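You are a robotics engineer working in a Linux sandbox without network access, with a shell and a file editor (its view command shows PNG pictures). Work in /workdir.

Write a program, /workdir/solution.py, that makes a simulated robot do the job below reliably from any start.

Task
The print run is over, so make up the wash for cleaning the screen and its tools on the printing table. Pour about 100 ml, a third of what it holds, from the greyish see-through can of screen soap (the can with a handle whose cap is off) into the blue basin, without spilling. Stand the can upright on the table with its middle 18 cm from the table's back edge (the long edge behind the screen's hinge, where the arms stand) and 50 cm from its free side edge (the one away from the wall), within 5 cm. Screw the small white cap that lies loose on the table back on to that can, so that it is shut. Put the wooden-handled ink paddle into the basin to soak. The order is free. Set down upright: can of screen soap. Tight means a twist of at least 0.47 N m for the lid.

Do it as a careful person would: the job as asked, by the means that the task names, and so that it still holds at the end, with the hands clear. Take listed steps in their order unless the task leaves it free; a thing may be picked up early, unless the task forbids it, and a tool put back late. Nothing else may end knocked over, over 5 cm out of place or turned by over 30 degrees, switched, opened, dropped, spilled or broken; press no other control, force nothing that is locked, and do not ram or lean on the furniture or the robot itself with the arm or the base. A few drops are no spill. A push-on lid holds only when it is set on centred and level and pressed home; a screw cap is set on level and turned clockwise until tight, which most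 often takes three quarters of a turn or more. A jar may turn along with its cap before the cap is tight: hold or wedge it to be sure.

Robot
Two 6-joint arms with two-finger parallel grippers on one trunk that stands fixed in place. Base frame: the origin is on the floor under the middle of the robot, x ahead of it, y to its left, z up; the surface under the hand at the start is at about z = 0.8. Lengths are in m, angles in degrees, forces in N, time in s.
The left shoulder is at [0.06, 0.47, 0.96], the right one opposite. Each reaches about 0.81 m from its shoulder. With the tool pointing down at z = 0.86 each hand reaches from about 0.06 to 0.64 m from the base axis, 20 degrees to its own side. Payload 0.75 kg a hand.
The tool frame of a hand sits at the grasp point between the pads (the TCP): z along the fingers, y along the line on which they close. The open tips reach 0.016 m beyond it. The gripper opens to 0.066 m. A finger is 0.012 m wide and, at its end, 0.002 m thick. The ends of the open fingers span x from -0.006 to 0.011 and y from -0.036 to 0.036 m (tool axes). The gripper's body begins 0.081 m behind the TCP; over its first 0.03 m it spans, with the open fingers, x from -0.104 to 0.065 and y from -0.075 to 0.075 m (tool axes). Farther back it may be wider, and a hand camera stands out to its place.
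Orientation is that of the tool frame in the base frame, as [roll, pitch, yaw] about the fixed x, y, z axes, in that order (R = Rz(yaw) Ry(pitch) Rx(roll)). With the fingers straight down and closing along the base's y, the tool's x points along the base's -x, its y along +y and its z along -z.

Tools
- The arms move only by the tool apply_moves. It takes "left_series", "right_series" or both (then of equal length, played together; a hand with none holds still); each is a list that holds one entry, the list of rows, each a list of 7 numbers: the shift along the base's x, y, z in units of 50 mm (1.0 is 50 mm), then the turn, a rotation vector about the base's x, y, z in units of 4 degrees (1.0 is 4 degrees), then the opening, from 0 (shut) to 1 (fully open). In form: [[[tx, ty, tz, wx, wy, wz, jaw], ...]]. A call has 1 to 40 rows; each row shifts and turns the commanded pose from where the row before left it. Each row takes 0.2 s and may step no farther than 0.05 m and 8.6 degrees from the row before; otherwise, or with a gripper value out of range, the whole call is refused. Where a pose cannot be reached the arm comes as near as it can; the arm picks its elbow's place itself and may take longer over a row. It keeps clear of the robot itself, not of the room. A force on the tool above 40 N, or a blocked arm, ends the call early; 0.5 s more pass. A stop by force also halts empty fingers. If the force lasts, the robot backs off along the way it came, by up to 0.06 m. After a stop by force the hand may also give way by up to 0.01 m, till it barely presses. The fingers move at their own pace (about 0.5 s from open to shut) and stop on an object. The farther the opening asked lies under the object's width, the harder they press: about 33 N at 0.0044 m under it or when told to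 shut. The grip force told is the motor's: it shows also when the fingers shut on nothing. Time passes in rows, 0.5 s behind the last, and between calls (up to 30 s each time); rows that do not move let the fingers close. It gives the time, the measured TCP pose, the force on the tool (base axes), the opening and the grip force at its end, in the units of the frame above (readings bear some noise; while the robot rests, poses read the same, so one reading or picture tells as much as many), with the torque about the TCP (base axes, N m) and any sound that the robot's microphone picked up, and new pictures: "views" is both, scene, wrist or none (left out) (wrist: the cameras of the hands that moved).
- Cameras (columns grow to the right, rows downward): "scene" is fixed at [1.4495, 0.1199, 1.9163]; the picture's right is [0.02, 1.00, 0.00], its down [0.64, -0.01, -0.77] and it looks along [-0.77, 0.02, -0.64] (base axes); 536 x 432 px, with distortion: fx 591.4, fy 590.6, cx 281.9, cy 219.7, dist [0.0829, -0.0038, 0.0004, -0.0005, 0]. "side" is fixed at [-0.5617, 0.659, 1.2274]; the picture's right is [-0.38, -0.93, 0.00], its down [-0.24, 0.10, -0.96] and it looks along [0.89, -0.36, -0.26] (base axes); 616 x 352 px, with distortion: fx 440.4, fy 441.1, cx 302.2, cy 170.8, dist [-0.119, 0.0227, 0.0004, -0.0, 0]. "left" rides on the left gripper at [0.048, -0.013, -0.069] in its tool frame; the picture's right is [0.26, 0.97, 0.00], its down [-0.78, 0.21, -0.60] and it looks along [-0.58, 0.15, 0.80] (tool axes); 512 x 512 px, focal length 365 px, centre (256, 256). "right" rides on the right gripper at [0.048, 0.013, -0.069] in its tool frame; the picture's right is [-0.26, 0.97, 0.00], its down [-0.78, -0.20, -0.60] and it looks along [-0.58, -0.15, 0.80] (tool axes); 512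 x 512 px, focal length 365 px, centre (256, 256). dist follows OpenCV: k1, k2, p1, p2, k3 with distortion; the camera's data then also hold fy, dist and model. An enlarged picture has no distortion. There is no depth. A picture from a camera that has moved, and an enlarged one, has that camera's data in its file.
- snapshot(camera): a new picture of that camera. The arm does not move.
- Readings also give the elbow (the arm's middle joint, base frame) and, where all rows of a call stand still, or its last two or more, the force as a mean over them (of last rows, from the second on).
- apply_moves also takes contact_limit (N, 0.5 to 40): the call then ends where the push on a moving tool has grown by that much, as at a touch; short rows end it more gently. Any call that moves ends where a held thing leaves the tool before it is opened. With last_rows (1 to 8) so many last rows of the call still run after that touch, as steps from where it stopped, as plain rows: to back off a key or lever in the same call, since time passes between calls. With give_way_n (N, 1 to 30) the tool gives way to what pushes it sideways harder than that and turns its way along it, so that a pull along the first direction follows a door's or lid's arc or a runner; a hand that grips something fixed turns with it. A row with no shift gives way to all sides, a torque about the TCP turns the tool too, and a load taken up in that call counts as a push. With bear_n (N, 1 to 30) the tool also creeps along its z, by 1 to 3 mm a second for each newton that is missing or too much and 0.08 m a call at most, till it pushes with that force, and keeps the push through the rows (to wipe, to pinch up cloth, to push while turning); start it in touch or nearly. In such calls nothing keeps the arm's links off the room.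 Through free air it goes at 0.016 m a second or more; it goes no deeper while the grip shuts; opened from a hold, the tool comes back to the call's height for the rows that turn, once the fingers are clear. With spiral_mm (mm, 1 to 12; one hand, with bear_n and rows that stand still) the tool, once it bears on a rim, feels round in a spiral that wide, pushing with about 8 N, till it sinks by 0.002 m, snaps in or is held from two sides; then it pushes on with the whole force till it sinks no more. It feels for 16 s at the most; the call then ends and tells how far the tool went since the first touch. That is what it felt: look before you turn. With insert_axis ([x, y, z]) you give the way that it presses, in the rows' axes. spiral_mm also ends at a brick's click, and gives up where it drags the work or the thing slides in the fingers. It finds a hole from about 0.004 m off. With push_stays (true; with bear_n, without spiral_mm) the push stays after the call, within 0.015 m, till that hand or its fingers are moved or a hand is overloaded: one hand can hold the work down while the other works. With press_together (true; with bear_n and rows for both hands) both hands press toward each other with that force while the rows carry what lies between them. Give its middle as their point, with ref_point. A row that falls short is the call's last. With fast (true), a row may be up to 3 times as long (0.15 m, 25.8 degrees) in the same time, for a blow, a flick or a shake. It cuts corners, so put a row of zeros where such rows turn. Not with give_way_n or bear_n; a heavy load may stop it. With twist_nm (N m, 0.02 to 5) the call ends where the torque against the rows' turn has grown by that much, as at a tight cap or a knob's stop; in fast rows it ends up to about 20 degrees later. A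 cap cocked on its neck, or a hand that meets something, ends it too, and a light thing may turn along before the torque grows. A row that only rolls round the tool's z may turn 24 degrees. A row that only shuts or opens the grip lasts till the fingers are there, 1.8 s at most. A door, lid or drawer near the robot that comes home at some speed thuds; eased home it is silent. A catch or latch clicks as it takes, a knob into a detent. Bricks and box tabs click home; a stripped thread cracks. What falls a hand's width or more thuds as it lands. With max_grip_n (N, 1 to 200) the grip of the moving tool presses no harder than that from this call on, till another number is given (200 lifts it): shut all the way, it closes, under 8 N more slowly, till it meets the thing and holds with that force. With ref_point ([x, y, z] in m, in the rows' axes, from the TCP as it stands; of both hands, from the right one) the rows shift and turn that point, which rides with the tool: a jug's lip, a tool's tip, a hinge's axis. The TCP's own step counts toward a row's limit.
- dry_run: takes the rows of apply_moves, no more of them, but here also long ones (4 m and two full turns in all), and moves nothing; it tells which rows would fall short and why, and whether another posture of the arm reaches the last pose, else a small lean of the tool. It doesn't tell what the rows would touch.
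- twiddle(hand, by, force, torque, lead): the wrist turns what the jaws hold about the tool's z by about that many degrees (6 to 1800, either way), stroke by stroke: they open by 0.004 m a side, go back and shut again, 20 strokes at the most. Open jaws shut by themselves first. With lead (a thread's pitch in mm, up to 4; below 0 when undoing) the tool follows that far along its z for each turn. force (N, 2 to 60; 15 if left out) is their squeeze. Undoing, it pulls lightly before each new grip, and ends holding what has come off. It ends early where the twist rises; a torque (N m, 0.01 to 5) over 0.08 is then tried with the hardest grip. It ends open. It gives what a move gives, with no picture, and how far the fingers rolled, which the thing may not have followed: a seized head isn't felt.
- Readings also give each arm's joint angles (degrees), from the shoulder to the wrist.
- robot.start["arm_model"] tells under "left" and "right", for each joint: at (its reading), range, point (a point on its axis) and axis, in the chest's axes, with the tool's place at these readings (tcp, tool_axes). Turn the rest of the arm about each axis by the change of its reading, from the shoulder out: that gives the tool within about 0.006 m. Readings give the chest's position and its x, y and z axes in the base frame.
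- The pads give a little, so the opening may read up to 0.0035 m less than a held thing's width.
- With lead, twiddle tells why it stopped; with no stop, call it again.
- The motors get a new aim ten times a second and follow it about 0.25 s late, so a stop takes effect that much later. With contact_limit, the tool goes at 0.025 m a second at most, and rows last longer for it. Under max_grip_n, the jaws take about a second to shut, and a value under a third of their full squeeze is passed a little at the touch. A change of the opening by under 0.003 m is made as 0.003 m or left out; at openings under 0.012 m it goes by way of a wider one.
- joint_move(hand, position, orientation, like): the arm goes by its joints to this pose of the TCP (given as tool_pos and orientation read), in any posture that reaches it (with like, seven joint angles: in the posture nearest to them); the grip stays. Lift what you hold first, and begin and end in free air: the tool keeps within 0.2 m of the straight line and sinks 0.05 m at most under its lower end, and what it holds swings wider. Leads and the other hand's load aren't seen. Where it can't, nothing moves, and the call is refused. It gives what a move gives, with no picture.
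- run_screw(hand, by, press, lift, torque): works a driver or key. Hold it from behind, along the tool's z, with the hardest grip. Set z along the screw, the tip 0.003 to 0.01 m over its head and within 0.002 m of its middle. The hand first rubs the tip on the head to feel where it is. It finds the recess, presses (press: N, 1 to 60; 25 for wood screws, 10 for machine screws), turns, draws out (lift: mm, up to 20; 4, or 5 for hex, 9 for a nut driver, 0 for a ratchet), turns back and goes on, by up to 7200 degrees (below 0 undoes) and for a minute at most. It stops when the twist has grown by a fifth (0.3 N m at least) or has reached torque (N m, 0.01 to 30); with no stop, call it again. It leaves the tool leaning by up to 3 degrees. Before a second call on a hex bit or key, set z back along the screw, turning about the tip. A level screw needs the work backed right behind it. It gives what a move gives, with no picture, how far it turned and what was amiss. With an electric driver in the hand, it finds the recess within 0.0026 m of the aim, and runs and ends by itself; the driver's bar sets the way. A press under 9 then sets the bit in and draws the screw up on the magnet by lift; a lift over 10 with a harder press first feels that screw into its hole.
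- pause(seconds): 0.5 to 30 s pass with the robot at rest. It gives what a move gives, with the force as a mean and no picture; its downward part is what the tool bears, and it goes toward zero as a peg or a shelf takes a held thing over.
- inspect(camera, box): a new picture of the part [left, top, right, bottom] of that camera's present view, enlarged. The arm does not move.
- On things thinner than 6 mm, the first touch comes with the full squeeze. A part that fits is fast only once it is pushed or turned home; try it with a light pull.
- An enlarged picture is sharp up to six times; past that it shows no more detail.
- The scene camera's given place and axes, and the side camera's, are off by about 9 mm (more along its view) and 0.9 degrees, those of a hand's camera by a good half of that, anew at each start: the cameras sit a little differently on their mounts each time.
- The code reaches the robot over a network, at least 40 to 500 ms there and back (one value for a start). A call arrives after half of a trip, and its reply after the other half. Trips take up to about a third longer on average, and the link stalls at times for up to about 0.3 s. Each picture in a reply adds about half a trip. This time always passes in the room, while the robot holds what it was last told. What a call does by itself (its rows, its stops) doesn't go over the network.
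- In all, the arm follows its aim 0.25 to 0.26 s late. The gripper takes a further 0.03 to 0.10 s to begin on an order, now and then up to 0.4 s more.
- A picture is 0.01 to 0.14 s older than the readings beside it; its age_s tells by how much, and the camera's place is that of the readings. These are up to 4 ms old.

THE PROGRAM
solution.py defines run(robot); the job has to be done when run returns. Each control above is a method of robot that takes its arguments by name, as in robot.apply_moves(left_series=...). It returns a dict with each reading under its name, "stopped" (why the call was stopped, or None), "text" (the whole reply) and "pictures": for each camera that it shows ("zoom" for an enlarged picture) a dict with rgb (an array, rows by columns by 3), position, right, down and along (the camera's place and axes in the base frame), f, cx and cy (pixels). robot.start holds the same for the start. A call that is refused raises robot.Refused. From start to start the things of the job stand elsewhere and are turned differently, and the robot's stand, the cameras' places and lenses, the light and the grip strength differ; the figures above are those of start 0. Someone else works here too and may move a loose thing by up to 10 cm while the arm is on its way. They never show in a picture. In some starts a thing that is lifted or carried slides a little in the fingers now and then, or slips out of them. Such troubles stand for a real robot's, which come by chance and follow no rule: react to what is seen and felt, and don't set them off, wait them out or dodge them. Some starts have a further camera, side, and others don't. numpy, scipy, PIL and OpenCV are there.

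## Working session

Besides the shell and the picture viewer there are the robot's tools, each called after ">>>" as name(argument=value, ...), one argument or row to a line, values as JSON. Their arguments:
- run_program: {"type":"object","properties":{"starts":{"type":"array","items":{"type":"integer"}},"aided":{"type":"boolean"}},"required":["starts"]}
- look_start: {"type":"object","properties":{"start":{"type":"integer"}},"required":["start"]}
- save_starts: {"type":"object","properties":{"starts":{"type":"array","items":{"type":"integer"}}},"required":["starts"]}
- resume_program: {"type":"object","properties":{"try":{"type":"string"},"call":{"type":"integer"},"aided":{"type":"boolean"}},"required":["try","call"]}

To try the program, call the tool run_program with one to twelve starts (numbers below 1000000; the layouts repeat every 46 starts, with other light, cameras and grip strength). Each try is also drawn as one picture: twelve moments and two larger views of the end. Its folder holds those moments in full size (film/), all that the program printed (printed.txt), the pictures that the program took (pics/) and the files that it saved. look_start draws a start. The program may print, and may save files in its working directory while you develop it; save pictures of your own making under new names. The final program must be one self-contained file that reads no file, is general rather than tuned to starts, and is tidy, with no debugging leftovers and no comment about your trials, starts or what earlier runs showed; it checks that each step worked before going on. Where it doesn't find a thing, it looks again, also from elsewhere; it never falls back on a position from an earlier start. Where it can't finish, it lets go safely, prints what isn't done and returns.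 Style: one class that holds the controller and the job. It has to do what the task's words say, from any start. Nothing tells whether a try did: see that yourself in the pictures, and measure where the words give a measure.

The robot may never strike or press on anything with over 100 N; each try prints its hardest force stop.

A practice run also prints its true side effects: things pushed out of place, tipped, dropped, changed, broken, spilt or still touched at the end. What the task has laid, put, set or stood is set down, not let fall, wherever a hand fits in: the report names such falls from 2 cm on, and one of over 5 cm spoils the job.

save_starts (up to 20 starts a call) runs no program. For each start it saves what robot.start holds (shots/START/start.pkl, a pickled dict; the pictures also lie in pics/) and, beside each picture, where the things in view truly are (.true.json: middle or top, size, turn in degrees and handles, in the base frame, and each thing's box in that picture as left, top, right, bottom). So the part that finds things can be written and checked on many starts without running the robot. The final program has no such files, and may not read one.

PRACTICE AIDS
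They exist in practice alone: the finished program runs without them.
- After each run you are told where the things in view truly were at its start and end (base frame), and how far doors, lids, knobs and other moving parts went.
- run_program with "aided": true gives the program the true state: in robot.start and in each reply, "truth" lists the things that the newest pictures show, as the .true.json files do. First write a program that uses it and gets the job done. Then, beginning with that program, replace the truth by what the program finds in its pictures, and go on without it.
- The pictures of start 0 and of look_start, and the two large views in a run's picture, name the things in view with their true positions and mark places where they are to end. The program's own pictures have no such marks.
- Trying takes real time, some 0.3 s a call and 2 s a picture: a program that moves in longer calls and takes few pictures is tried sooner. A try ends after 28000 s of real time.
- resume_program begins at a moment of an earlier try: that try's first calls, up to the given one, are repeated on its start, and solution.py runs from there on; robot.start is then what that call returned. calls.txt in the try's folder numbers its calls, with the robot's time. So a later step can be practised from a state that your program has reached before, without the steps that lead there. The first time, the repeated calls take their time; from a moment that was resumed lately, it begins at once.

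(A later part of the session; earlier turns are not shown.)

```bash
cd /workdir && cat src/a_const.py && cat src/b_1motion.py
```

```text
def best_of(score, start, reach, step, rounds=3):
    """A grid search that closes in on the best parameters; gives them and their score."""
    best, reach, step = (np.array(values, float) for values in (start, reach, step))
    for _ in range(rounds):
        offsets = [size * np.arange(-count, count + 1) for size, count in zip(step, np.round(reach / step))]
        trials = best + np.column_stack(combinations(*offsets))
        scores = np.concatenate([score(part) for part in np.array_split(trials, len(trials) // 2000 + 1)])
        best, reach, step = trials[scores.argmax()], np.minimum(reach, step), step / 2
    return best, scores.max()


def by_turn(costs):
    """From costs by place and heading of a hand: costs by place, turn of the can, and heading before that turn."""
    return np.stack([np.roll(costs, -k, 1) for k in range(costs.shape[1])], 1)


def mosaic(cams, channel, points):
    """The mean of a channel of several pictures at a level raster, and where any of them shows it."""
    total, weight = np.zeros((2, *points.shape[:2]), np.float32)
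    for cam in cams:
        values, seen = rectify(cam, getattr(cam, channel), points)
        share = seen * ((cam.p[2] - points[..., 2]) / np.linalg.norm(points - cam.p, axis=2)) ** 4
        total += share * values
        weight += share
    return total / (weight + 1e-6), weight > 0.01


def match_flat(image, points, pattern, size, angles=(0,)):
    """Place, turn and likeness of the best fit of a flat pattern to a level raster."""
    step = points[1, 0, 0] - points[0, 0, 0]
    steps = step * np.arange(-round(size / step), round(size / step) + 1)
    local = np.dstack([*np.meshgrid(steps, steps, indexing="ij"), np.zeros((len(steps),) * 2)])
    best = None
    for angle in angles:
        along, across, _ = np.moveaxis(local @ spin(angle), 2, 0)
        values, used = pattern(along, across)
        weights = (used / used.sum()).astype(np.float32)
        values = (values - (values * weights).sum()).astype(np.float32)
        values /= np.sqrt((values**2 * weights).sum())
        cross, mean, square = (cv2.filter2D(source, -1, kernel, borderType=cv2.BORDER_CONSTANT)
                               for source, kernel in ((image, values * weights), (image, weights), (image**2, weights)))
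        likeness = cross / np.sqrt(np.maximum(square - mean**2, 0) + 0.01)
        if best is None or likeness.max() > best[2]:
            best = at_height(points.reshape(-1, 3)[likeness.argmax()], 0), angle, likeness.max()
    return best


def disc(radius, border):
    return lambda u, v: (1.0 * (np.hypot(u, v) < radius), np.hypot(u, v) < radius + border)


def paddle_pattern(along, across):
    """The paddle's brightness: a light handle and a lighter blade."""
    half = np.interp(along, [0.031, 0.052], [0.010, 0.018])
    inside = (np.abs(along) < PADDLE_HALF) & (np.abs(across) < half)
    return inside * np.where(along > 0.031, 1.0, 0.55), (np.abs(along) < PADDLE_HALF + 0.012) & (np.abs(across) < half + 0.012)


def contrast(cam, image, bright, dark, scale):
    """How much brighter a picture is at points than at their partners, from -1 to 1 (points on the last axis)."""
    a, b = project(cam, bright), project(cam, dark)
    seen = sample(cam.clear, a, 0) * sample(cam.clear, b, 0)
    return (seen * np.tanh((sample(image, a) - sample(image, b)) / scale)).mean(-1)


def find_circle(cam, circle, guess, reach, depth, axes=np.eye(3)):
    """The middle of a circle, sought round a guess across its plane and along the line of sight; None if unseen.

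    A circle is pairs of radii, each the radius of a bright ring and of a darker one, and the least contrast.
    """
    pairs, scale = circle
    spokes = heading(np.arange(0, 360, 7.5)) @ axes.T
    ways = np.array([axes[:, 0], axes[:, 1], (guess - cam.p) / np.linalg.norm(guess - cam.p)])

    def score(x):
        middles = (guess + x @ ways)[:, None]
        return np.mean([contrast(cam, cam.shade, middles + a * spokes, middles + b * spokes, scale) for a, b in pairs], 0)

    x, best = best_of(score, np.zeros(3), [reach, reach, depth], [0.001, 0.001, 0.004], 4)
    cam.score = best
    return guess + x @ ways if best > 0.4 else None


# The things of the job and the strip of table that is free for them.
BASIN_RADIUS, BASIN_FLOOR, BASIN_HEIGHT = 0.15, 0.105, 0.113
CAN_HEIGHT, CAN_RADIUS, NECK_WIDTH = 0.163, 0.055, 0.03
CAP_RADIUS, CAP_HEIGHT = 0.019, 0.016
MOUTH_RIM = [(0.0152, 0.014), (0.0152, 0.0164)], 0.05
CAP_TOP = [(0.018, 0.02)], 0.4
GOAL = np.array([0.18, 0.5, 0])
PADDLE_HALF = 0.11
# Points just inside the can's outline; its handle lies on the x side.
CAN_POINTS = np.array([[*(reach * heading(angle))[:2], z] for z in (0.006, 0.045, 0.085, 0.117)
                       for angle, reach in zip(range(0, 360, 45), (0.039, 0.049) * 4)]
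                      + [[*(0.013 * heading(angle))[:2], 0.16] for angle in range(0, 360, 90)])
HANDLE_POINTS = np.array([[x, 0, z] for x, z in ((0.04, 0.139), (0.048, 0.138), (0.056, 0.135), (0.062, 0.129),
                                                 (0.064, 0.12), (0.064, 0.11), (0.064, 0.1), (0.06, 0.09))])
# Grips on the can's neck, all closing along a level line: lean, roll, height of the TCP. The last is the one to pour with.
NECK_GRIPS = np.array([(0, 180, 0.161), (20, 0, 0.161), (20, 180, 0.161), (40, 180, 0.16), (60, 180, 0.157),
                       (75, 180, 0.154)])
TURNS = np.arange(0, 360, 15)
LIFT, SAG = 0.04, 0.035
PLATFORM_EDGE, FREE_DEPTH = 0.22, 0.29
# Places from which the left hand looks over the table (x, y, z, heading, lean); the right one mirrors them.
SURVEY = [(0.26, 0.36, 1.16, -10, -12), (0.28, 0.12, 1.12, -15, -8), (0.40, 0.14, 1.07, -30, -8),
          (0.45, 0.30, 1.08, -75, -5)]

class WashJob:
    def __init__(self, robot):
        self.robot = robot
        self.state = dict(robot.start)
        self.aim = {hand: self.reading(hand) for hand in SIDE}
        self.jaw = {hand: 1.0 for hand in SIDE}
        self.error = {hand: (np.zeros(3), np.eye(3)) for hand in SIDE}
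        self.mount = {hand: None for hand in SIDE}
        self.table_colour, self.scores = {}, {}
        self.map = self.basin = self.can = self.cap = self.paddle = None
        self.back_edge, self.side_edge = PLATFORM_EDGE, None
        self.stowed, self.done = set(), []
        self.capped = False

    # ---- moving ----

    def call(self, name, **arguments):
        reply = getattr(self.robot, name)(**arguments)
        self.state.update(reply)
        return reply

    def reading(self, hand):
        angles = self.state[hand + "_orientation"]
        return np.array(self.state[hand + "_tool_pos"]), Rotation.from_euler("xyz", angles, degrees=True).as_matrix()

    def width(self, hand):
        return self.state[hand + "_gripper_width"]

    def joints(self, hand):
        return np.delete(self.state[hand + "_joint angles"], 2) * [-SIDE[hand], 1, 1, -SIDE[hand], 1, -SIDE[hand]]

    def as_true(self, hand, pose):
        shift, swing = self.error[hand]
        return pose[0] + shift, swing @ pose[1]

    def as_read(self, hand, pose):
        shift, swing = self.error[hand]
        return pose[0] - shift, swing.T @ pose[1]

    def where(self, hand):
        return self.as_true(hand, self.reading(hand))

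    def margin(self, hand, p, R):
        return joint_margin(joints_for(hand, *self.as_read(hand, (p, R))))

    def way_margin(self, hand, p, R):
        """The least margin along ways (poses on the last axis); negative where a joint would have to jump."""
        q = joints_for(hand, *self.as_read(hand, (p, R)))
        return np.where(np.abs(np.diff(q, axis=-2)).max((-1, -2)) < 60, joint_margin(q).min(-1), -1.0)

    def room(self, points, can=True):
        """The least distance of points (on the last axis) from the table, its clutter, the basin and the can."""
        height = points[..., 2] - TABLE_Z
        free = height - np.where(points[..., 0] > self.back_edge + FREE_DEPTH, 0.07, 0.012)
        free = np.minimum(free, np.maximum(height - 0.06, points[..., 0] - PLATFORM_EDGE))
        posts = [(self.basin, BASIN_RADIUS, BASIN_HEIGHT)]
        if can and self.can is not None:
            posts += [(self.can.place, CAN_RADIUS, CAN_HEIGHT), (self.can.place + 0.055 * heading(self.can.yaw), 0.02, 0.145)]
        for place, radius, top in posts:
            if place is not None:
                free = np.minimum(free, np.maximum(height - top, span(points, place) - radius))
        return free.min(-1)

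    def play(self, hand, aims, rest=0, **options):
        """Command one row for each aim (in the readings' frame). True if nothing ended it early."""
        rows, (p, R) = [], self.aim[hand]
        for p_next, R_next in aims:
            rows.append([*map(float, (p_next - p) / 0.05), *map(float, turn_of(R_next @ R.T) / 4), self.jaw[hand]])
            p, R = p_next, R_next
        rows += [[0.0] * 6 + [self.jaw[hand]]] * rest
        for start in range(0, len(rows), 40):
            reply = self.call("apply_moves", **{hand + "_series": [rows[start:start + 40]]}, **options)
            if reply["stopped"] or "out of reach" in reply["text"]:
                self.aim[hand] = self.reading(hand)
                return False
        self.aim[hand] = p, R
        return True

    def follow(self, hand, poses, step=0.025, step_turn=6.0, **options):
        """Go straight from pose to pose."""
        aims = [self.aim[hand]]
        for pose in poses:
            aims += between(aims[-1], self.as_read(hand, pose), step, step_turn)
        return self.play(hand, aims[1:], **options)

    def shift(self, hand, by, **options):
        p, R = self.as_true(hand, self.aim[hand])
        return self.follow(hand, [(p + by, R)], **options)

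    def travel(self, hand, pose, rest=0):
        """Take an empty or lightly loaded hand to a pose by turning its joints evenly, arching over things."""
        start, end = self.joints(hand), joints_for(hand, *self.as_read(hand, pose))
        if joint_margin(end) < -3:
            raise Trouble(f"the {hand} arm cannot reach a place")
        shares = np.linspace(0, 1, int(np.abs(end - start).max()) + 12)[:, None]
        hump = np.minimum(1, 3.5 * np.sin(np.pi * shares))
        best = None
        for arch in (0, 4, 8, 12, 18, 25, 35):
            p, R = pose_for(hand, start + shares * (end - start) - arch * hump * [0, 1, 0, 0, 0, 0])
            room = self.room(in_pose(*self.as_true(hand, (p, R)), HAND_POINTS))
            spare = (room - np.minimum(0.04, min(room[0], room[-1]) - 0.003)).min()
            if best is None or spare > best[0]:
                best = spare, list(zip(p, R))
            if spare >= 0:
                break
        aims, way = [self.aim[hand]], best[1]
        for now, following in zip(way, way[1:] + [None]):
            if following is None or len(between(aims[-1], following, 0.04, 8.0)) > 1:
                aims += between(aims[-1], now, 0.04, 8.0)
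        if not self.play(hand, aims[1:], rest=rest):
            raise Trouble(f"the {hand} arm was stopped on its way")

    def reach(self, hand, pose, within=0.0015, tries=5, step=0.015):
        """Go straight to a pose and take out what sag and friction leave between the hand and it."""
        for _ in range(tries):
            p, R = self.where(hand)
            miss, swing = pose[0] - p, turn_of(pose[1] @ R.T)
            if np.linalg.norm(miss) < within and np.linalg.norm(swing) < 600 * within:
                return True
            p, R = self.as_true(hand, self.aim[hand])
            gain = 1.0 if np.linalg.norm(miss) > 0.012 else 0.8
            self.follow(hand, [(p + gain * miss, turn(gain * swing) @ R)], step=step, rest=1)
        return False

    def grip(self, hand, opening, **options):
        """Open or shut the fingers; gives the width at which they end."""
        self.jaw[hand] = float(np.clip(opening / OPENING, 0, 1))
        self.play(hand, [], rest=4, **options)
        return self.width(hand)

    def park(self, hand):
        place = np.array([0.27, 0.45 * SIDE[hand], 1.12])
        if np.linalg.norm(self.where(hand)[0] - place) > 0.04:
            self.travel(hand, (place, attitude(0)))

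    # ---- locating the hand cameras ----

    def picture(self, hand):
        """A picture of a hand camera, placed in the tool's axes, with its fingers masked."""
        cam = camera(self.call("snapshot", camera=hand)["pictures"][hand])
        p, R = self.reading(hand)
        cam = placed(cam, *(self.mount[hand] or (R.T @ (cam.p - p), R.T @ cam.R)))
        cam.hand, cam.reading, cam.width = hand, (p, R), self.width(hand)
        return self.masked(cam)

    @staticmethod
    def masked(cam):
        cam.clear = np.ones(cam.rgb.shape[:2], np.uint8)
        for side in (-1, 1):
            corners = finger_corners(side, cam.width)
            roots = corners[[0, 3]] + [0, side * 0.03, 0]
            outline = cv2.convexHull(project(cam, np.vstack([corners, roots])).astype(np.int32))
            cv2.fillConvexPoly(cam.clear, outline, 0)
        cam.clear = cv2.erode(cam.clear, np.ones((9, 9), np.uint8), borderValue=0)
        return cam

    def in_room(self, cam):
        p, R = self.as_true(cam.hand, cam.reading)
        return placed(cam, p + R @ cam.p, R @ cam.R)

    def learn_error(self, cam):
        """From a located picture: how far its hand truly is from where it was read."""
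        mount_p, mount_R = self.mount[cam.hand]
        R = cam.R @ mount_R.T
        self.error[cam.hand] = cam.p - R @ mount_p - cam.reading[0], R @ cam.reading[1].T

    def learn_mount(self, pictures):
        """Find how a camera sits on its hand from the outline of the open fingers."""
        cam = pictures[0]
        shade = blur(np.mean([np.log(c.rgb.mean(2) + 10) for c in pictures], 0).astype(np.float32), 0.8)
        points, onward = [], []
        for side in (-1, 1):
            root, near, far, far_root = finger_corners(side, OPENING)
            for a, b, first, last in ((root, near, 0.63, 0.97), (near, far, 0.3, 0.85), (far, far_root, 0.03, 0.53)):
                points += [a + t * (b - a) for t in np.linspace(first, last, 12)]
                onward += [side * (b - a) * 1e-3] * 12
        points, onward = np.array(points), np.array(onward)
        along = project(cam, points + onward) - project(cam, points)
        out = along[:, ::-1] * [-1, 1] / np.linalg.norm(along, axis=1)[:, None]
        shifts = np.mgrid[-16:17:2, -16:17:2, -16:17:2].reshape(3, -1).T * 1e-3
        pixels = project(cam, points - shifts[:, None])
        contrast = np.clip(sample(shade, pixels + 4 * out) - sample(shade, pixels - 4 * out), -0.5, 0.5)
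        x = np.r_[shifts[contrast.mean(1).argmax()], 0, 0, 0]
        for reach in (9, 5, 3):
            steps = np.arange(-reach, reach + 0.1, 0.25)
            probes = project(nudged(cam, x), points)[:, None] + out[:, None] * steps[:, None]
            rise = sample(shade, probes + 0.7 * out[:, None]) - sample(shade, probes - 0.7 * out[:, None])
            edge, sure = probes[np.arange(len(points)), rise.argmax(1)], rise.max(1) > 0.1
            spread = np.array([0.005] * 3 + [0.3] * 3)
            x = least_squares(lambda x: np.r_[2 * sure * ((project(nudged(cam, x), points) - edge) * out).sum(1), x / spread],
                              x, x_scale=spread, loss="soft_l1").x
        cam = nudged(cam, x)
        self.mount[cam.hand] = cam.p, cam.R

    def build_map(self, cams):
        """Fit the places of overlapping pictures to each other and keep their speckles as a map."""
        features = [table_features(cam) for cam in cams]
        links = []
        for a in range(len(cams)):
            for b in range(a):
                i, j = match_features(features[a], features[b])
                keep = slice(None, None, len(i) // 60 + 1)
                if len(i) >= 25:
                    links.append((a, b, features[a].pixels[i[keep]], features[b].pixels[j[keep]]))
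        spread = np.tile([0.005] * 3 + [4.0] * 3, len(cams))

        def misses(x):
            moved = [nudged(cam, part) for cam, part in zip(cams, x.reshape(-1, 6))]
            return [(project(moved[b], on_plane(moved[a], ua)) - ub).ravel() for a, b, ua, ub in links]

        x = np.zeros(len(spread))
        while links:
            x = least_squares(lambda x: np.concatenate(misses(x) + [x / spread]), x, x_scale=spread, max_nfev=20).x
            sizes = [np.sqrt(np.mean(miss**2)) for miss in misses(x)]
            if max(sizes) < 1.2:
                break
            del links[int(np.argmax(sizes))]
        linked = sorted({k for link in links for k in link[:2]})
        if {cams[k].hand for k in linked} != set(SIDE):
            raise Trouble("the hand cameras do not make out the table top")
        cams = [nudged(cam, part) for cam, part in zip(cams, x.reshape(-1, 6))]
        self.map = SimpleNamespace(words=np.vstack([features[k].words for k in linked]),
                                   places=np.vstack([on_plane(cams[k], features[k].pixels) for k in linked]))
        for k in linked:
            self.learn_error(cams[k])
        return [cams[k] for k in linked]

    def look(self, hand):
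        """A picture located on the map; where the table shows, it renews the hand's error."""
        cam = self.tinted(self.in_room(self.picture(hand)))
        found = table_features(cam)
        i, j = match_features(found, self.map)
        cam.located = False
        if len(i) >= 20:
            spread = np.array([0.008] * 3 + [2.5] * 3)
            x = np.zeros(6)
            for loss in ("linear", "soft_l1"):
                fit = least_squares(lambda x: np.r_[(project(nudged(cam, x), self.map.places[j]) - found.pixels[i]).ravel(),
                                                    x / spread], x, x_scale=spread, loss=loss)
                x = fit.x
            if np.median(np.abs(fit.fun)) < 1.0 and np.abs(x / spread).max() < 6:
                cam = nudged(cam, x)
                cam.located, cam.matches = True, len(i)
                self.learn_error(cam)
        return cam

    def view(self, hand, target, eyes, costs):
        """Look at a target from the cheapest of the camera places that the hand can take; None if there is none."""
        mount_p, mount_R = self.mount[hand]
        pixel_ray = mount_R @ [0, -0.28, 0.96]
        across = np.cross(pixel_ray, [0, 1, 0]) / np.linalg.norm(np.cross(pixel_ray, [0, 1, 0]))
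        k, roll = combinations(np.arange(len(eyes)), np.arange(0, 360, 15))
        sight = target - eyes[k]
        slope = np.degrees(np.arctan2(np.hypot(sight[:, 0], sight[:, 1]), sight[:, 2]))
        R = spin(bearing(sight)) @ nod(slope) @ spin(roll) @ np.array([across, np.cross(pixel_ray, across), pixel_ray])
        p = eyes[k] - R @ mount_p
        q = joints_for(hand, *self.as_read(hand, (p, R)))
        cost = costs[k] + np.abs(q - self.joints(hand)).max(1) / 400
        cost[(joint_margin(q) < 4) | (self.room(in_pose(p, R, HAND_POINTS)) < 0.03)] = np.inf
        if not np.isfinite(cost.min()):
            return None
        self.travel(hand, (p[cost.argmin()], R[cost.argmin()]), rest=3)
        return self.look(hand)

    def view_from(self, hand, target, side, slope, distance, leeway=(60, 25, 0.12)):
        """Look at a target from about a bearing, a slope over the level and a distance."""
        steps = combinations(np.linspace(-1, 1, 9), np.linspace(-1, 1, 5), np.linspace(0, 1, 3))
        sides, slopes, distances = (mean + step * most for mean, step, most in zip((side, slope, distance), steps, leeway))
        eyes = target + distances[:, None] * (spin(sides) @ nod(90 - slopes))[..., 2]
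        return self.view(hand, target, eyes, np.square(steps).sum(0))

    def close_up(self, cam, target, half):
        """An enlarged picture of what a hand camera, still in place, shows round a target."""
        size = cam.rgb.shape[0]
        reach = min(max(half * cam.f / np.linalg.norm(target - cam.p), 43), size / 2)
        middle = np.clip(project(cam, target), reach, size - reach)
        box = [int(v) for v in (*(middle - reach), *(middle + reach))]
        zoom = camera(self.call("inspect", camera=cam.hand, box=box)["pictures"]["zoom"])
        zoom.hand, zoom.width = cam.hand, cam.width
        pixels = np.dstack(np.meshgrid(np.arange(zoom.rgb.shape[1]), np.arange(zoom.rgb.shape[0])))
        zoom.clear = (sample(cam.clear, cam.c + (pixels - zoom.c) * cam.f / zoom.f) > 0.5).astype(np.uint8)
        return self.tinted(placed(zoom, cam.p, cam.R))

    def survey(self):
        """Look over the table with both hands; calibrate their cameras and map the table."""
        pictures = []
        for hand in SIDE:
            self.park(hand)
        for hand, side in SIDE.items():
            taken = []
            for x, y, z, toward, lean in SURVEY:
                self.travel(hand, (np.array([x, side * y, z]), attitude(side * toward, lean)), rest=2)
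                taken.append(self.picture(hand))
            self.learn_mount(taken)
            pictures += [self.in_room(self.masked(placed(cam, *self.mount[hand]))) for cam in taken]
            self.park(hand)
        cams = self.build_map(pictures)
        self.learn_colour(cams)
        cams = [self.tinted(cam) for cam in cams]
        self.find_edges(cams)
        self.take_stock(cams)
        return cams
```

```bash
cd /workdir && cat src/b_2sight.py src/b_3can.py src/b_4pour.py
```

```text
    # ---- finding the things ----

    def learn_colour(self, cams):
        """Take the table's colour in each camera as the measure for all other colours."""
        points = grid(0.34, 0.56, -0.3, 0.15, 0.004)
        for hand in SIDE:
            flats = [rectify(cam, cam.rgb, points) for cam in cams if cam.hand == hand]
            self.table_colour[hand] = np.median(np.vstack([flat[seen] for flat, seen in flats]), 0)

    def tinted(self, cam):
        """Add to a picture how bright, wood-brown, olive and blue each pixel is."""
        light = np.log((blur(cam.rgb.astype(np.float32), 0.6) + 8) / (self.table_colour[cam.hand] + 8)).astype(np.float32)
        red, green, blue = np.moveaxis(blur(light, 1.0), 2, 0)
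        cam.shade = light.mean(2)
        cam.bright = np.clip(light[..., :2].mean(2), -0.15, 0.8)
        cam.wood = np.clip((0.06 - (green - red)) / 0.04, -1, 1)
        cam.olive = np.clip(np.minimum.reduce([(green - red - 0.045) / 0.04, (green - blue + 0.09) / 0.04,
                                               (0.4 - green) / 0.1]), -1, 1) * cam.clear
        cam.blue = np.clip((blue - green - 0.2) / 0.1, -1, 1)
        return cam

    def find_edges(self, cams):
        """The table's back edge and its free side edge: where the brown wood begins."""
        def rise(profile, places):
            steps = np.convolve(profile, [1] * 20 + [-1] * 20, "valid") / 40
            if steps.max() < 0.4:
                raise Trouble("an edge of the table is not to be seen")
            return places[steps.argmax() + 20]

        points = grid(0.12, 0.5, -0.3, 0.2, 0.002)
        self.back_edge = rise(mosaic(cams, "wood", points)[0].mean(1), points[:, 0, 0])
        points = grid(self.back_edge + 0.02, self.back_edge + 0.2, -0.75, -0.15, 0.002)
        self.side_edge = rise(mosaic(cams, "wood", points)[0].mean(0), points[0, :, 1])

    def table_raster(self, step, height):
        return grid(self.back_edge - 0.04, self.back_edge + 0.4, self.side_edge + 0.02, self.side_edge + 1.15, step, height)

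    def find_basin(self, cams):
        points = self.table_raster(0.003, BASIN_HEIGHT)
        place, _, likeness = match_flat(mosaic(cams, "blue", points)[0], points, disc(BASIN_RADIUS, 0.025), 0.18)
        self.scores["basin"] = likeness
        return place if likeness > 0.5 else None

    def find_paddle(self, cams):
        """The paddle's middle and the heading of its blade."""
        points = self.table_raster(0.003, 0.012)
        place, yaw, _ = match_flat(mosaic(cams, "bright", points)[0], points, paddle_pattern, 0.125, range(0, 360, 4))
        return self.refine_paddle(cams, SimpleNamespace(place=place, yaw=yaw))

    def refine_paddle(self, cams, guess):
        x, y, _ = guess.place
        points = grid(x - 0.14, x + 0.14, y - 0.14, y + 0.14, 0.0012, 0.012)
        place, yaw, likeness = match_flat(mosaic(cams, "bright", points)[0], points, paddle_pattern, 0.125,
                                          guess.yaw + np.arange(-5, 6))
        self.scores["paddle"] = likeness
        return SimpleNamespace(place=place, yaw=yaw) if likeness > 0.6 else None

    def find_cap(self, cams, near=None):
        if near is None:
            points = self.table_raster(0.0015, CAP_HEIGHT)
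        else:
            points = grid(near[0] - 0.05, near[0] + 0.05, near[1] - 0.05, near[1] + 0.05, 0.0004, CAP_HEIGHT)
        place, _, likeness = match_flat(mosaic(cams, "bright", points)[0], points, disc(CAP_RADIUS, 0.008), 0.028)
        self.scores["cap"] = likeness
        return place if likeness > 0.7 else None

    def find_can(self, cams):
        """The place of the can's axis and the heading of its handle, from its outline in several pictures."""
        def olive(x, model):
            points = in_pose(at_height(x, 0), spin(x[:, 2]), model)
            return sum(sample(cam.olive, project(cam, points), 0) for cam in cams).mean(-1)

        middle = [self.back_edge + 0.2, self.side_edge + 0.5, 0]
        x, _ = best_of(lambda x: olive(x, CAN_POINTS * [0.8, 0.8, 1]), middle, [0.2, 0.45, 0], [0.01, 0.01, 1], 1)
        x, score = best_of(lambda x: olive(x, CAN_POINTS) + 0.6 * olive(x, HANDLE_POINTS), x, [0.015, 0.015, 180],
                           [0.003, 0.003, 7.5])
        self.scores["can"] = score
        return SimpleNamespace(place=at_height(x, 0), yaw=x[2]) if score > 1.5 else None

    def take_stock(self, cams):
        """Find the things that are still loose on the table in a set of located pictures."""
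        for name in ("basin", "can", "paddle", "cap"):
            if name not in self.stowed:
                setattr(self, name, getattr(self, "find_" + name)(cams))

    def look_round(self):
        """Look over the whole table anew."""
        cams = []
        for hand in SIDE:
            self.park(hand)
        for hand, side in SIDE.items():
            for x, y, z, toward, lean in SURVEY:
                self.travel(hand, (np.array([x, side * y, z]), attitude(side * toward, lean)), rest=2)
                cams.append(self.look(hand))
            self.park(hand)
        self.take_stock([cam for cam in cams if cam.located])

    # ---- moving the can ----

    def table_place(self, offsets):
        return np.array([self.back_edge, self.side_edge, TABLE_Z]) + offsets

    def clear_of_cap(self, places):
        return np.full(len(places), 1.0) if self.cap is None else span(places, self.cap)

    def clear_of_paddle(self, places):
        if self.paddle is None:
            return np.full(len(places), 1.0)
        line = self.paddle.place + np.linspace(-PADDLE_HALF, PADDLE_HALF, 9)[:, None] * heading(self.paddle.yaw)
        return span(places[:, None], line).min(1)

    def free_places(self):
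        """Places on the table where the can could stand."""
        x, y = combinations(np.arange(-0.1, 0.061, 0.02), np.arange(-0.28, 0.081, 0.02))
        places = self.table_place(GOAL + np.column_stack([x, y, 0 * x]))
        return places[(span(places, self.basin) > BASIN_RADIUS + 0.08) & (self.clear_of_cap(places) > 0.09)
                      & (self.clear_of_paddle(places) > 0.085)]

    def neck_pose(self, place, toward, kind):
        lean, roll, height = NECK_GRIPS[kind].T
        return at_height(place, height + 0.002 * self.capped), attitude(toward, lean, roll)

    @staticmethod
    def hover(p, R):
        """The place over a grip from which the whole hand is higher than the can."""
        lowest = in_pose(p, R, HAND_POINTS)[..., 2].min(-1)
        return p + np.multiply.outer(TABLE_Z + CAN_HEIGHT + 0.035 - lowest, UP)

    def ease(self, hand, p, R, can=True):
        """A cost for ways of the hand (poses on the last axis): infinite if out of reach or too near to things."""
        margin, room = self.way_margin(hand, p, R), self.room(in_pose(p, R, BODY_POINTS), can).min(-1)
        return np.where((margin > 7) & (room > 0.025), 3 / np.clip(margin, 7, 30) + 0.008 / np.clip(room, 0.02, 0.06), np.inf)

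    def grip_costs(self, hand, places):
        """Costs by place, turn of the can, and heading and kind of the grip as the can stands now."""
        n, toward, kind = combinations(np.arange(len(places)), TURNS, np.arange(len(NECK_GRIPS)))
        p, R = self.neck_pose(places[n], toward, kind)
        way = np.stack([p, p + (LIFT + SAG) * UP, self.hover(p, R)], 1)
        costs = self.ease(hand, way, np.stack([R] * 3, 1), can=False).reshape(len(places), len(TURNS), -1)
        handle = np.abs(wrap(self.can.yaw - TURNS))[:, None]
        beside = (handle < 62) | ((handle > 130) & (NECK_GRIPS[:, 0] <= 40))
        return by_turn(costs) + np.where(beside, 0, np.inf)

    def carry_way(self, start, toward, kind, place, swing):
        """Poses of the hand while the lifted can goes from a start to a place and turns by an angle."""
        share = np.linspace(0, 1, 13)
        spots = start[..., None, :] + share[:, None] * (place - start)[..., None, :]
        p, R = self.neck_pose(spots, np.expand_dims(toward, -1) + share * np.expand_dims(swing, -1),
                              np.expand_dims(kind, -1).T)
        return p + LIFT * UP, R

    def plan_move(self, wanted, hands):
        """The next move toward a wanted stand of the can: hand, heading and kind of grip, place, turn.

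        wanted gives the costs by place and turn. None if the can stands well already.
        """
        places = np.vstack([self.can.place, self.free_places()])
        grips = {hand: self.grip_costs(hand, places) for hand in SIDE}
        cost = wanted(places, grips) + np.zeros(len(TURNS))
        if np.isfinite(cost[0, 0]):
            return None
        effort = span(places, self.can.place)[:, None] + np.abs(wrap(TURNS)) / 1000
        for _ in range(3):
            moves = []
            for hand in hands:
                total = (cost + effort)[..., None, None] + grips[hand] + grips[hand][0, 0]
                order = np.argsort(total, None)[:min(1500, np.isfinite(total).sum())]
                n, k, j, kind = np.unravel_index(order, total.shape)
                for swing in (TURNS[k], TURNS[k] - 360) if len(order) else ():
                    p, R = self.carry_way(self.can.place, TURNS[j], kind, places[n], swing)
                    sums = total.flat[order] + self.ease(hand, p, R, can=False) + self.ease(hand, p + SAG * UP, R, can=False)
                    sums[span(p, self.basin).min(1) < min(BASIN_RADIUS + 0.075, span(self.can.place, self.basin))] = np.inf
                    m = sums.argmin()
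                    moves.append((sums[m], hand, TURNS[j[m]], kind[m], places[n[m]], swing[m]))
            if moves and np.isfinite(min(move[0] for move in moves)):
                return min(moves, key=lambda move: move[0])[1:]
            onward = [np.where(np.isfinite(grips[hand][0, 0]), np.inf, (cost[..., None, None] + grips[hand]).min((0, 1)))
                      + grips[hand] for hand in hands]
            cost = np.minimum(cost, np.min(onward, (0, 3, 4)) + 1)
        raise Trouble("there is no way to move the can to where it is needed")

    def find_top(self, cam, reach):
        """The middle of the can's mouth, or of its cap, near where it is thought to be."""
        guess = at_height(self.can.place, CAN_HEIGHT + 0.003 * self.capped)
        top = find_circle(cam, CAP_TOP if self.capped else MOUTH_RIM, guess, reach, 0.004 if cam.located else 0.02)
        if top is not None and cam.located:
            self.can.place = at_height(top, 0)
        return top

    def take_can(self, hand, toward, kind):
        """Grip the can by its neck. False if it is no longer where it was seen, or the grip fails."""
        p, R = self.neck_pose(self.can.place, toward, kind)
        below = p - at_height(self.can.place, CAN_HEIGHT + 0.003 * self.capped)
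        self.travel(hand, (self.hover(p, R), R), rest=2)
        for rise, reach in ((0.035, 0.022), (0.0, 0.012), (0.0, 0.008)):
            top = self.find_top(self.look(hand), reach)
            if top is None:
                break
            self.reach(hand, (top + below + rise * UP, R), tries=1 if rise else 4)
        else:
            self.held = SimpleNamespace(top=-R.T @ below, axes=self.where(hand)[1].T, aim=self.aim[hand],
                                        reading=self.reading(hand))
            width = self.grip(hand, 0)
            if abs(width - (2 * CAP_RADIUS if self.capped else NECK_WIDTH)) < 0.004:
                return True
        self.let_go(hand)
        return False

    def let_go(self, hand):
        self.grip(hand, OPENING)
        p, R = self.where(hand)
        self.reach(hand, (np.maximum(p, self.hover(p, R)), R), tries=1)

    def slide(self, hand):
        """How far the can has sunk in the fingers; infinite where its mouth is not to be seen there."""
        cam = self.tinted(self.picture(hand))
        cam.clear[:] = 1
        top = find_circle(cam, MOUTH_RIM, self.held.top, 0.012, 0.016, self.held.axes)
        self.scores["slide"] = cam.score, top is not None and (top - self.held.top) @ self.held.axes * 1e3
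        return np.inf if top is None else (self.held.top - top) @ self.held.axes[:, 2]

    def lift_can(self, hand, height):
        """Raise the can by a height, whatever the arm sags. False if it has left the fingers."""
        goal = self.where(hand)[0][2] + height
        for _ in range(4):
            missing = goal - self.where(hand)[0][2]
            if missing < 0.008 or not self.holds(hand):
                break
            self.shift(hand, (missing + 0.01) * UP, step=0.015, rest=1)
        return self.holds(hand)

    def holds(self, hand):
        return self.jaw[hand] == 0 and self.width(hand) > 0.008

    def carry(self, hand, poses, **options):
        """Follow poses with a load: the aim stays above them by as much as the arm sags now."""
        sag = (self.aim[hand][0] - self.reading(hand)[0])[2]
        return self.follow(hand, [(p + np.clip(sag, 0, 0.045) * UP, R) for p, R in poses], step=0.02, step_turn=5.0, **options)

    def set_can_down(self, hand, pose):
        """Lower the can until the table has taken its weight, and let go."""
        self.look(hand)
        p, R = self.where(hand)
        aim_p, aim_R = self.as_true(hand, self.aim[hand])
        over = np.r_[(aim_p + pose[0] - p)[:2], aim_p[2]]
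        self.follow(hand, [(over, aim_R)], step=0.015)
        lag = (self.held.aim[0] - self.held.reading[0])[2]
        self.follow(hand, [(np.r_[over[:2], pose[0][2] + lag - 0.003], pose[1])], step=0.008, rest=2)
        self.can.place = at_height(self.where(hand)[0], 0)
        self.let_go(hand)

    def can_stands(self, hand):
        return self.find_top(self.look(hand), 0.022) is not None

    def arrange(self, wanted, hands=tuple(SIDE)):
        """Move the can, in as many steps as it takes, until it stands as wanted."""
        for _ in range(7):
            self.need("can")
            move = self.plan_move(wanted, hands)
            if move is None:
                return
            hand, toward, kind, place, swing = move
            self.make_room_for(hand)
            moved = self.take_can(hand, toward, kind)
            if moved:
                way = list(zip(*self.carry_way(self.can.place, toward, kind, place, swing)))
                if self.lift_can(hand, LIFT) and self.carry(hand, way, rest=1):
                    self.can.yaw += swing
                else:
                    moved = False
                p, R = way[-1] if moved else self.where(hand)
                self.set_can_down(hand, (self.neck_pose(p, 0, kind)[0], R))
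            if not (moved and self.can_stands(hand)):
                self.look_round()
        raise Trouble("the can did not get to where it is needed")

    def need(self, *names):
        """Make sure that things are known, looking again where they are not."""
        for _ in range(2):
            if any(getattr(self, name) is None for name in names):
                self.look_round()
        for name in names:
            if getattr(self, name) is None:
                raise Trouble(f"the {name} is not to be found")

    def make_room_for(self, hand):
        self.park(*(set(SIDE) - {hand}))

    # ---- pouring ----

    def pour_pose(self, toward, side, tilt):
        """The hand over the basin, the can tipped sideways by a tilt, its lowest corner clear of the rim."""
        angle = np.radians(tilt)
        height = np.maximum(0.225, 0.15 + 0.155 * np.cos(angle) + 0.05 * np.sin(angle))
        place = self.basin - 0.02 * np.expand_dims(side, -1) * heading(toward + 90)
        lean, roll, _ = NECK_GRIPS[-1]
        return at_height(place, height), turn(-np.expand_dims(side * tilt, -1) * heading(toward)) @ attitude(toward, lean, roll)

    def plan_tilt(self):
        """The heading of the left hand over the basin, and the side to which it tips the can."""
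        toward, side = combinations(np.arange(-105, -29, 7.5), (-1, 1))
        p, R = self.pour_pose(toward[:, None], side[:, None], np.arange(0, 111, 10))
        costs = self.ease("left", p + SAG * UP, R, can=False) + 0.1 * (side > 0) + np.abs(toward + 70) / 500
        if not np.isfinite(costs.min()):
            raise Trouble("the left arm cannot tip the can over the basin")
        return toward[costs.argmin()], side[costs.argmin()]

    def pour_way(self, start, grip):
        """Poses of the hand from a stand of the can to over the basin, rising as it comes near."""
        toward, side = self.plan_tilt()
        end = self.pour_pose(toward, side, 0)[0]
        p, R = self.carry_way(start, grip, -1, end, wrap(toward - grip))
        return at_height(p, np.interp(span(p, self.basin), [0.27, 0.45], [end[2] - TABLE_Z, 0.2])), R

    def pour_costs(self, places, grips):
        """Costs by place, turn of the can and heading of the grip with which the left hand would pour."""
        n, grip = combinations(np.arange(len(places)), TURNS)
        p, R = self.pour_way(places[n], grip)
        return grips["left"][..., -1] + by_turn(self.ease("left", p + SAG * UP, R, can=False).reshape(len(places), -1))

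    def roomy(self, places):
        """A cost for standing the can near the cap or the paddle."""
        return -3 * (np.minimum(self.clear_of_cap(places), 0.16) + np.minimum(self.clear_of_paddle(places), 0.16))[:, None]

    def plan_pour(self):
        """Bring the can to where it can be taken for pouring; gives the heading of that grip."""
        self.arrange(lambda places, grips: self.pour_costs(places, grips).min(2) + self.roomy(places))
        places = self.can.place[None]
        return TURNS[self.pour_costs(places, {"left": self.grip_costs("left", places)})[0, 0].argmin()]

    def pool_radius(self, cam):
        """The radius of the round pool on the basin's floor."""
        x, y, _ = self.basin
        points = grid(x - 0.12, x + 0.12, y - 0.12, y + 0.12, 0.0012, 0.005)
        blue, seen = rectify(cam, cam.blue, points)
        at_rim = on_plane(cam, project(cam, points), BASIN_HEIGHT)
        seen &= span(at_rim, self.basin) < BASIN_RADIUS - 0.016
        points, wet = points[seen], -blue[seen]

        def gains(middle):
            return np.bincount((span(points, middle) / 0.0005).astype(int), wet, 240)[:240].cumsum()

        middle, _ = best_of(lambda x: np.array([gains(middle).max() for middle in x]), self.basin[:2], [0.008] * 2, [0.004] * 2)
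        return 0.0005 * gains(middle).argmax()

    def tilt(self, hand):
        """How far the held can is tipped."""
        return np.degrees(np.arccos((self.where(hand)[1] @ self.held.axes)[2, 2]))
```

```bash
cd /workdir && cat dev.py e9.py off.py lev.py q8.py mont.py last.sh
```

```text
import pickle, time as _time, traceback
np.set_printoptions(precision=4,suppress=True,linewidth=200)
class Dev(WashJob):
    def __init__(s,robot):
        s.log=[]; s.notes=[]; s.T={}; s.t0=_time.time()
        for t in robot.start.get('truth',[]): s.T[t['name'].split()[-1]]=t
        super().__init__(robot)
    def call(s,name,**a):
        r=super().call(name,**a); s.log.append((name,a,r))
        for t in r.get('truth',[]): s.T[t['name'].split()[-1]]=t
        extra=[l for l in r['text'].split('\n') if not l.startswith(('left_','right_','chest','time_s','left joints','right joints','stops so far'))]
        if name not in('snapshot','inspect') and (extra or r['stopped']): s.note('  !',name,r['stopped'],extra)
        return r
    def note(s,*a):
        s.notes.append('[%d %.0f] '%(len(s.log),s.state['time_s'])+' '.join(str(np.round(x,4)) if isinstance(x,(np.ndarray,float)) else str(x) for x in a))
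    def look(s,hand):
        c=super().look(hand); s.log.append(('cam',None,c)) if False else None
        s.cams.append((len(s.log),c))
        s.note('look',hand,getattr(c,'matches',0),np.round(s.error[hand][0]*1e3,1),np.round(turn_of(s.error[hand][1]),1)); return c
    cams=[]
    def st(s,h,tag=''):
        S=s.state; s.note(tag,h,'p',s.where(h)[0],'lag',np.round((s.reading(h)[0]-s.aim[h][0])*1e3,1),np.round(turn_of(s.reading(h)[1]@s.aim[h][1].T),1),'F',S[h+'_ft_force'],'T',S[h+'_ft_torque'],'w',S[h+'_gripper_width'],S[h+'_finger_force'],'q',np.round(s.joints(h)).astype(int))
    def tr(s,n):
        t=s.T[n]; s.note('TRUE',n,t['centre'],t.get('yaw'),t.get('tilt'),{k:v for k,v in t.items() if k not in('name','centre','size','yaw','tilt','box')})
    def true_can(s):
        t=s.T['soap']; return at_height(np.array(t['centre'])-0.0145*heading(t['yaw']),0),t['yaw']
    def zoom(s,cam,P,half):
        pic=s.robot.start['pictures'].get(cam) or s.pics0[cam]; c=camera(pic); u,v=project(c,np.array(P)); H,W=c.rgb.shape[:2]
        hw=min(half*c.f/np.linalg.norm(P-c.p),W/2-1); hh=hw*H/W; u=np.clip(u,hw,W-hw); v=np.clip(v,hh,H-hh)
        return s.call('inspect',camera=cam,box=[int(u-hw),int(v-hh),int(u+hw),int(v+hh)])
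    def truths(s):
        if not s.T: return
        mm=lambda a,b: None if a is None else np.round((a-b)[:2]*1e3).astype(int)
        ax,yaw=s.true_can(); p=s.paddle
        s.note('ERR basin',mm(s.basin,s.T['basin']['centre']),'can',s.can and (mm(s.can.place,ax),round(wrap(s.can.yaw-yaw))),'at',ax,yaw,'tilt',s.T['soap']['tilt'],'pad',p and (mm(p.place,s.T['paddle']['centre']),round(wrap(p.yaw-s.T['paddle']['yaw']))),'cap',mm(s.cap,s.T['lid']['centre']) if 'lid' in s.T else s.cap)
    def plan_move(s,*a):
        m=super().plan_move(*a); s.note('MOVE',m); return m
    def find_top(s,cam,reach):
        t=super().find_top(cam,reach); s.note('top',t,round(cam.score,2)); return t
    def take_can(s,h,*a):
        r=super().take_can(h,*a); s.st(h,'TAKE %s'%r); return r
    def let_go(s,h):
        s.st(h,'letgo'); super().let_go(h)
    def look_round(s):
        s.note('LOOKROUND'); super().look_round(); s.truths()
    def dump(s):
        def thin(c):
            if c is not None:
                for k in('shade','bright','wood','olive','blue'): vars(c).pop(k,None)
        for c in [c for k,c in s.cams]+getattr(s,'views',[])+[c for z in getattr(s,'zs',[]) for c in z[3:]]: thin(c)
        for n,a,r in s.log: r.pop('pictures',None)
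        s.state.pop('pictures',None)
        open('notes.txt','w').write('\n'.join(s.notes)+'\n')
        pickle.dump(dict(log=s.log,cams=s.cams,start=s.robot.start,vars={k:v for k,v in vars(s).items() if k not in('robot','log','notes','cams')}),open('log.pkl','wb'))
def run(robot):
    s=Dev(robot)
    try: experiment(s)
    except Exception: s.note(traceback.format_exc()); print(traceback.format_exc()[-700:])
    s.dump()
def aid(s):
    s.basin=at_height(np.array(s.T['basin']['centre']),0); k=s.T['table']['top']; s.back_edge=k[0]-0.125; s.side_edge=k[1]-0.6
    p,y=s.true_can(); s.can=SimpleNamespace(place=p,yaw=y)
def experiment(s):
    s.views=s.survey(); h='left'; s.zs=[]; s.truths(); 
    grip=s.plan_pour(); s.truths(); s.park(h)
    def level(tag):
        t=at_height(s.can.place,0.05)
        for side in(-165,-75):
            c=s.view_from('right',t,side,22,0.2,(30,10,0.12))
            if c is not None: s.zs.append((tag,s.can.place,s.can.yaw,c,s.close_up(c,t,0.07)))
        s.park('right')
    level('full')
    toward,side=s.plan_tilt(); s.note('pour plan',grip,toward,side)
    if not s.take_can(h,grip,-1): return
    home=s.where(h); s.note('slide',s.slide(h),s.scores['slide'])
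    way=list(zip(*s.pour_way(s.can.place,grip)))
    s.lift_can(h,way[0][0][2]-home[0][2]); s.note('slide',s.slide(h),s.scores['slide'])
    s.carry(h,way,rest=1); s.note('slide',s.slide(h),s.scores['slide']); s.st(h)
    c=s.view_from('right',s.basin,-115,52,0.5,(25,12,0.2)); s.note('eye',c.p,c.located); s.st('right')
    s.carry(h,[s.pour_pose(toward,side,t) for t in range(10,71,10)],rest=1); s.note('slide',s.slide(h),s.scores['slide']); s.st(h)
    sag=s.as_true(h,s.aim[h])[0]-s.pour_pose(toward,side,70)[0]
    stop=(0.075,0.09,0.1,0.104)[int(abs(s.T['basin']['yaw']))%4]
    for t in range(76,112,2):
        p,R=s.pour_pose(toward,side,t); s.follow(h,[(p+sag,R)],step_turn=2); last=-1
        for i in range(5):
            z=s.close_up(c,at_height(s.basin,0.02),0.15); r=s.pool_radius(z); s.zs.append(('pool',t,s.tilt(h),None,z))
            s.note('pool',t,round(s.tilt(h),1),s.T['soap']['tilt'],round(r*1e3,1))
            if r<0.012 or r-last<0.0011: break
            last=r; s.call('pause',seconds=0.8)
        if r>0.012 and t%4==0: s.note('slide',s.slide(h),s.scores['slide'])
        if r>stop: break
    s.follow(h,[(p+sag,R) for p,R in [s.pour_pose(toward,side,t) for t in range(80,-1,-10)]],step=0.02,step_turn=5)
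    z=s.close_up(c,at_height(s.basin,0.02),0.15); s.note('pool end',s.pool_radius(z)); s.zs.append(('pool',0,0,None,z))
    s.note('slide',s.slide(h),s.scores['slide']); s.park('right')
    s.carry(h,way[::-1]+[(home[0]+LIFT*UP,home[1])],rest=1); s.note('slide',s.slide(h),s.scores['slide'])
    s.set_can_down(h,home); s.note(s.can_stands(h)); s.truths(); s.park(h)
    level('after')
import pickle,sys,numpy as np,time,glob
from cur import *
from mont import mont
def load(run):
    L=pickle.load(open(run+'/log.pkl','rb'))
    s=WashJob.__new__(WashJob); s.table_colour={}; s.scores={}; vars(s).update(L['vars'])
    T={}
    for r in [L['start']]+[r for n,a,r in L['log'][:21]]:
        for x in r.get('truth',[]): T.setdefault(x['name'].split()[-1],x)
    return s,L,T
from off import *
def level(s,z,place):
    g=blur(np.log(z.rgb.astype(np.float32).mean(2)+8),0.7); out=[]
    a=bearing(z.p-place); sp=heading(a+np.arange(-70,71,1.0)); best=[]
    def score(x):
        P=(at_height(place,0)+x[:,:3])[:,None]+0.040*sp
        u=project(z,P); up=project(z,P+0.001*UP)-u; up/=np.linalg.norm(up,axis=-1,keepdims=True)
        v=sample(g,u)-np.maximum(sample(g,u+2*up),sample(g,u-2*up))
        return np.tanh(v/0.03).mean(-1)
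    side=heading(a+90)
    sc=lambda x: score(x[:,:1]*side+x[:,1:2]*UP)
    hs=np.arange(0.02,0.08,0.0001); S=np.array([sc(np.c_[np.full(len(hs),d),hs]) for d in np.arange(-.004,.0041,.001)]).max(0)
    return hs[S.argmax()],S.max(),np.sort(S[np.abs(hs-hs[S.argmax()])>0.002])[-1]
if __name__=='__main__':
  ims=[]
  for run in sum([sorted(glob.glob(a)) for a in sys.argv[1:]],[]):
    s,L,T=load(run)
    for tag,place,yaw,c,z in s.zs:
        if tag=='pool': continue
        s.tinted(c); m=find_circle(c,MOUTH_RIM,at_height(place,.163),.008,0) 
        if m is not None: place=at_height(m,0)
        h,a,b=level(s,z,place); print(run[5:],tag,c.located,m is not None,'rel',round(wrap(bearing(z.p-place)-yaw)),'h %.1f'%(h*1e3),'%.2f %.2f'%(a,b))
        d=place-z.p; d[2]=0; d/=np.linalg.norm(d); r=np.cross(d,UP)
        u,hh=np.meshgrid(np.arange(-0.04,0.04,0.0004),np.arange(0.09,0.0,-0.0004))
        P=place+u[...,None]*r+hh[...,None]*UP-d*np.sqrt(np.maximum(.04**2-u**2,0))[...,None]
        im,_=rectify(z,z.rgb,P); g=im.astype(np.float32); g=np.clip((g-np.median(g))*4+128,0,255).astype(np.uint8)
        g=g[...,::-1].copy(); y=int((0.09-h)/.0004); cv2.line(g,(0,y),(15,y),(0,0,255)); ims.append(g)
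  mont(ims,'v/a.png',8)
from off import *
from lib import truth
s,L,T=load('runs/012_start14'); s.capped=False; s.error={h:(np.zeros(3),np.eye(3)) for h in SIDE}
for st in range(46):
    T=truth(st); k=T['table']['top']; s.back_edge=k[0]-.125; s.side_edge=k[1]-.6; s.basin=at_height(np.array(T['basin']['centre']),0)
    t=T['soap']; s.can=SimpleNamespace(place=at_height(np.array(t['centre'])-0.0145*heading(t['yaw']),0),yaw=t['yaw'])
    s.paddle=SimpleNamespace(place=at_height(np.array(T['paddle']['centre']),0),yaw=T['paddle']['yaw']); s.cap=s.table_place(np.array([.15,.36,0]))
    pourable=lambda places, grips: s.pour_costs(places, grips).min(2) + s.roomy(places)
    out=[]; t0=time.time()
    try:
      for i in range(4):
        m=s.plan_move(pourable,list(SIDE))
        if m is None: break
        out.append('%s %d k%d (%.2f,%.2f) %d'%(m[0][0],m[1],m[2],*(m[3]-s.table_place(0))[:2],m[4])); s.can.place=m[3]; s.can.yaw+=m[4]
      out.append(str([int(v) for v in s.plan_tilt()]))
    except Trouble as e: out.append(str(e))
    print(st,' | '.join(out),round(time.time()-t0,1))
import cv2,numpy as np,sys
def mont(files,out,cols=3,w=None,labels=None):
    ims=[cv2.imread(f) if isinstance(f,str) else f for f in files]
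    w=w or max(i.shape[1] for i in ims)
    ims=[cv2.resize(i,(w,int(i.shape[0]*w/i.shape[1])),interpolation=cv2.INTER_AREA if w<i.shape[1] else cv2.INTER_CUBIC) for i in ims]
    h=max(i.shape[0] for i in ims)
    rows=(len(ims)+cols-1)//cols
    M=np.zeros((rows*h,cols*w,3),np.uint8)
    for k,i in enumerate(ims):
        M[k//cols*h:k//cols*h+i.shape[0],k%cols*w:k%cols*w+w]=i
        if labels: cv2.putText(M,str(labels[k]),(k%cols*w+4,k//cols*h+16),0,0.5,(0,255,255),1)
    cv2.imwrite(out,M)
if __name__=='__main__':
    out=sys.argv[1];cols=int(sys.argv[2]);w=int(sys.argv[3]);f=sys.argv[4:]
    mont(f,out,cols,w,['/'.join(x.split('/')[-3::2]) for x in f])
#!/bin/bash
cd /workdir; R=$(ls -dt runs/* | head -1); echo $R; grep -E "${1:-.}" $R/notes.txt | cut -c1-${2:-200}
```

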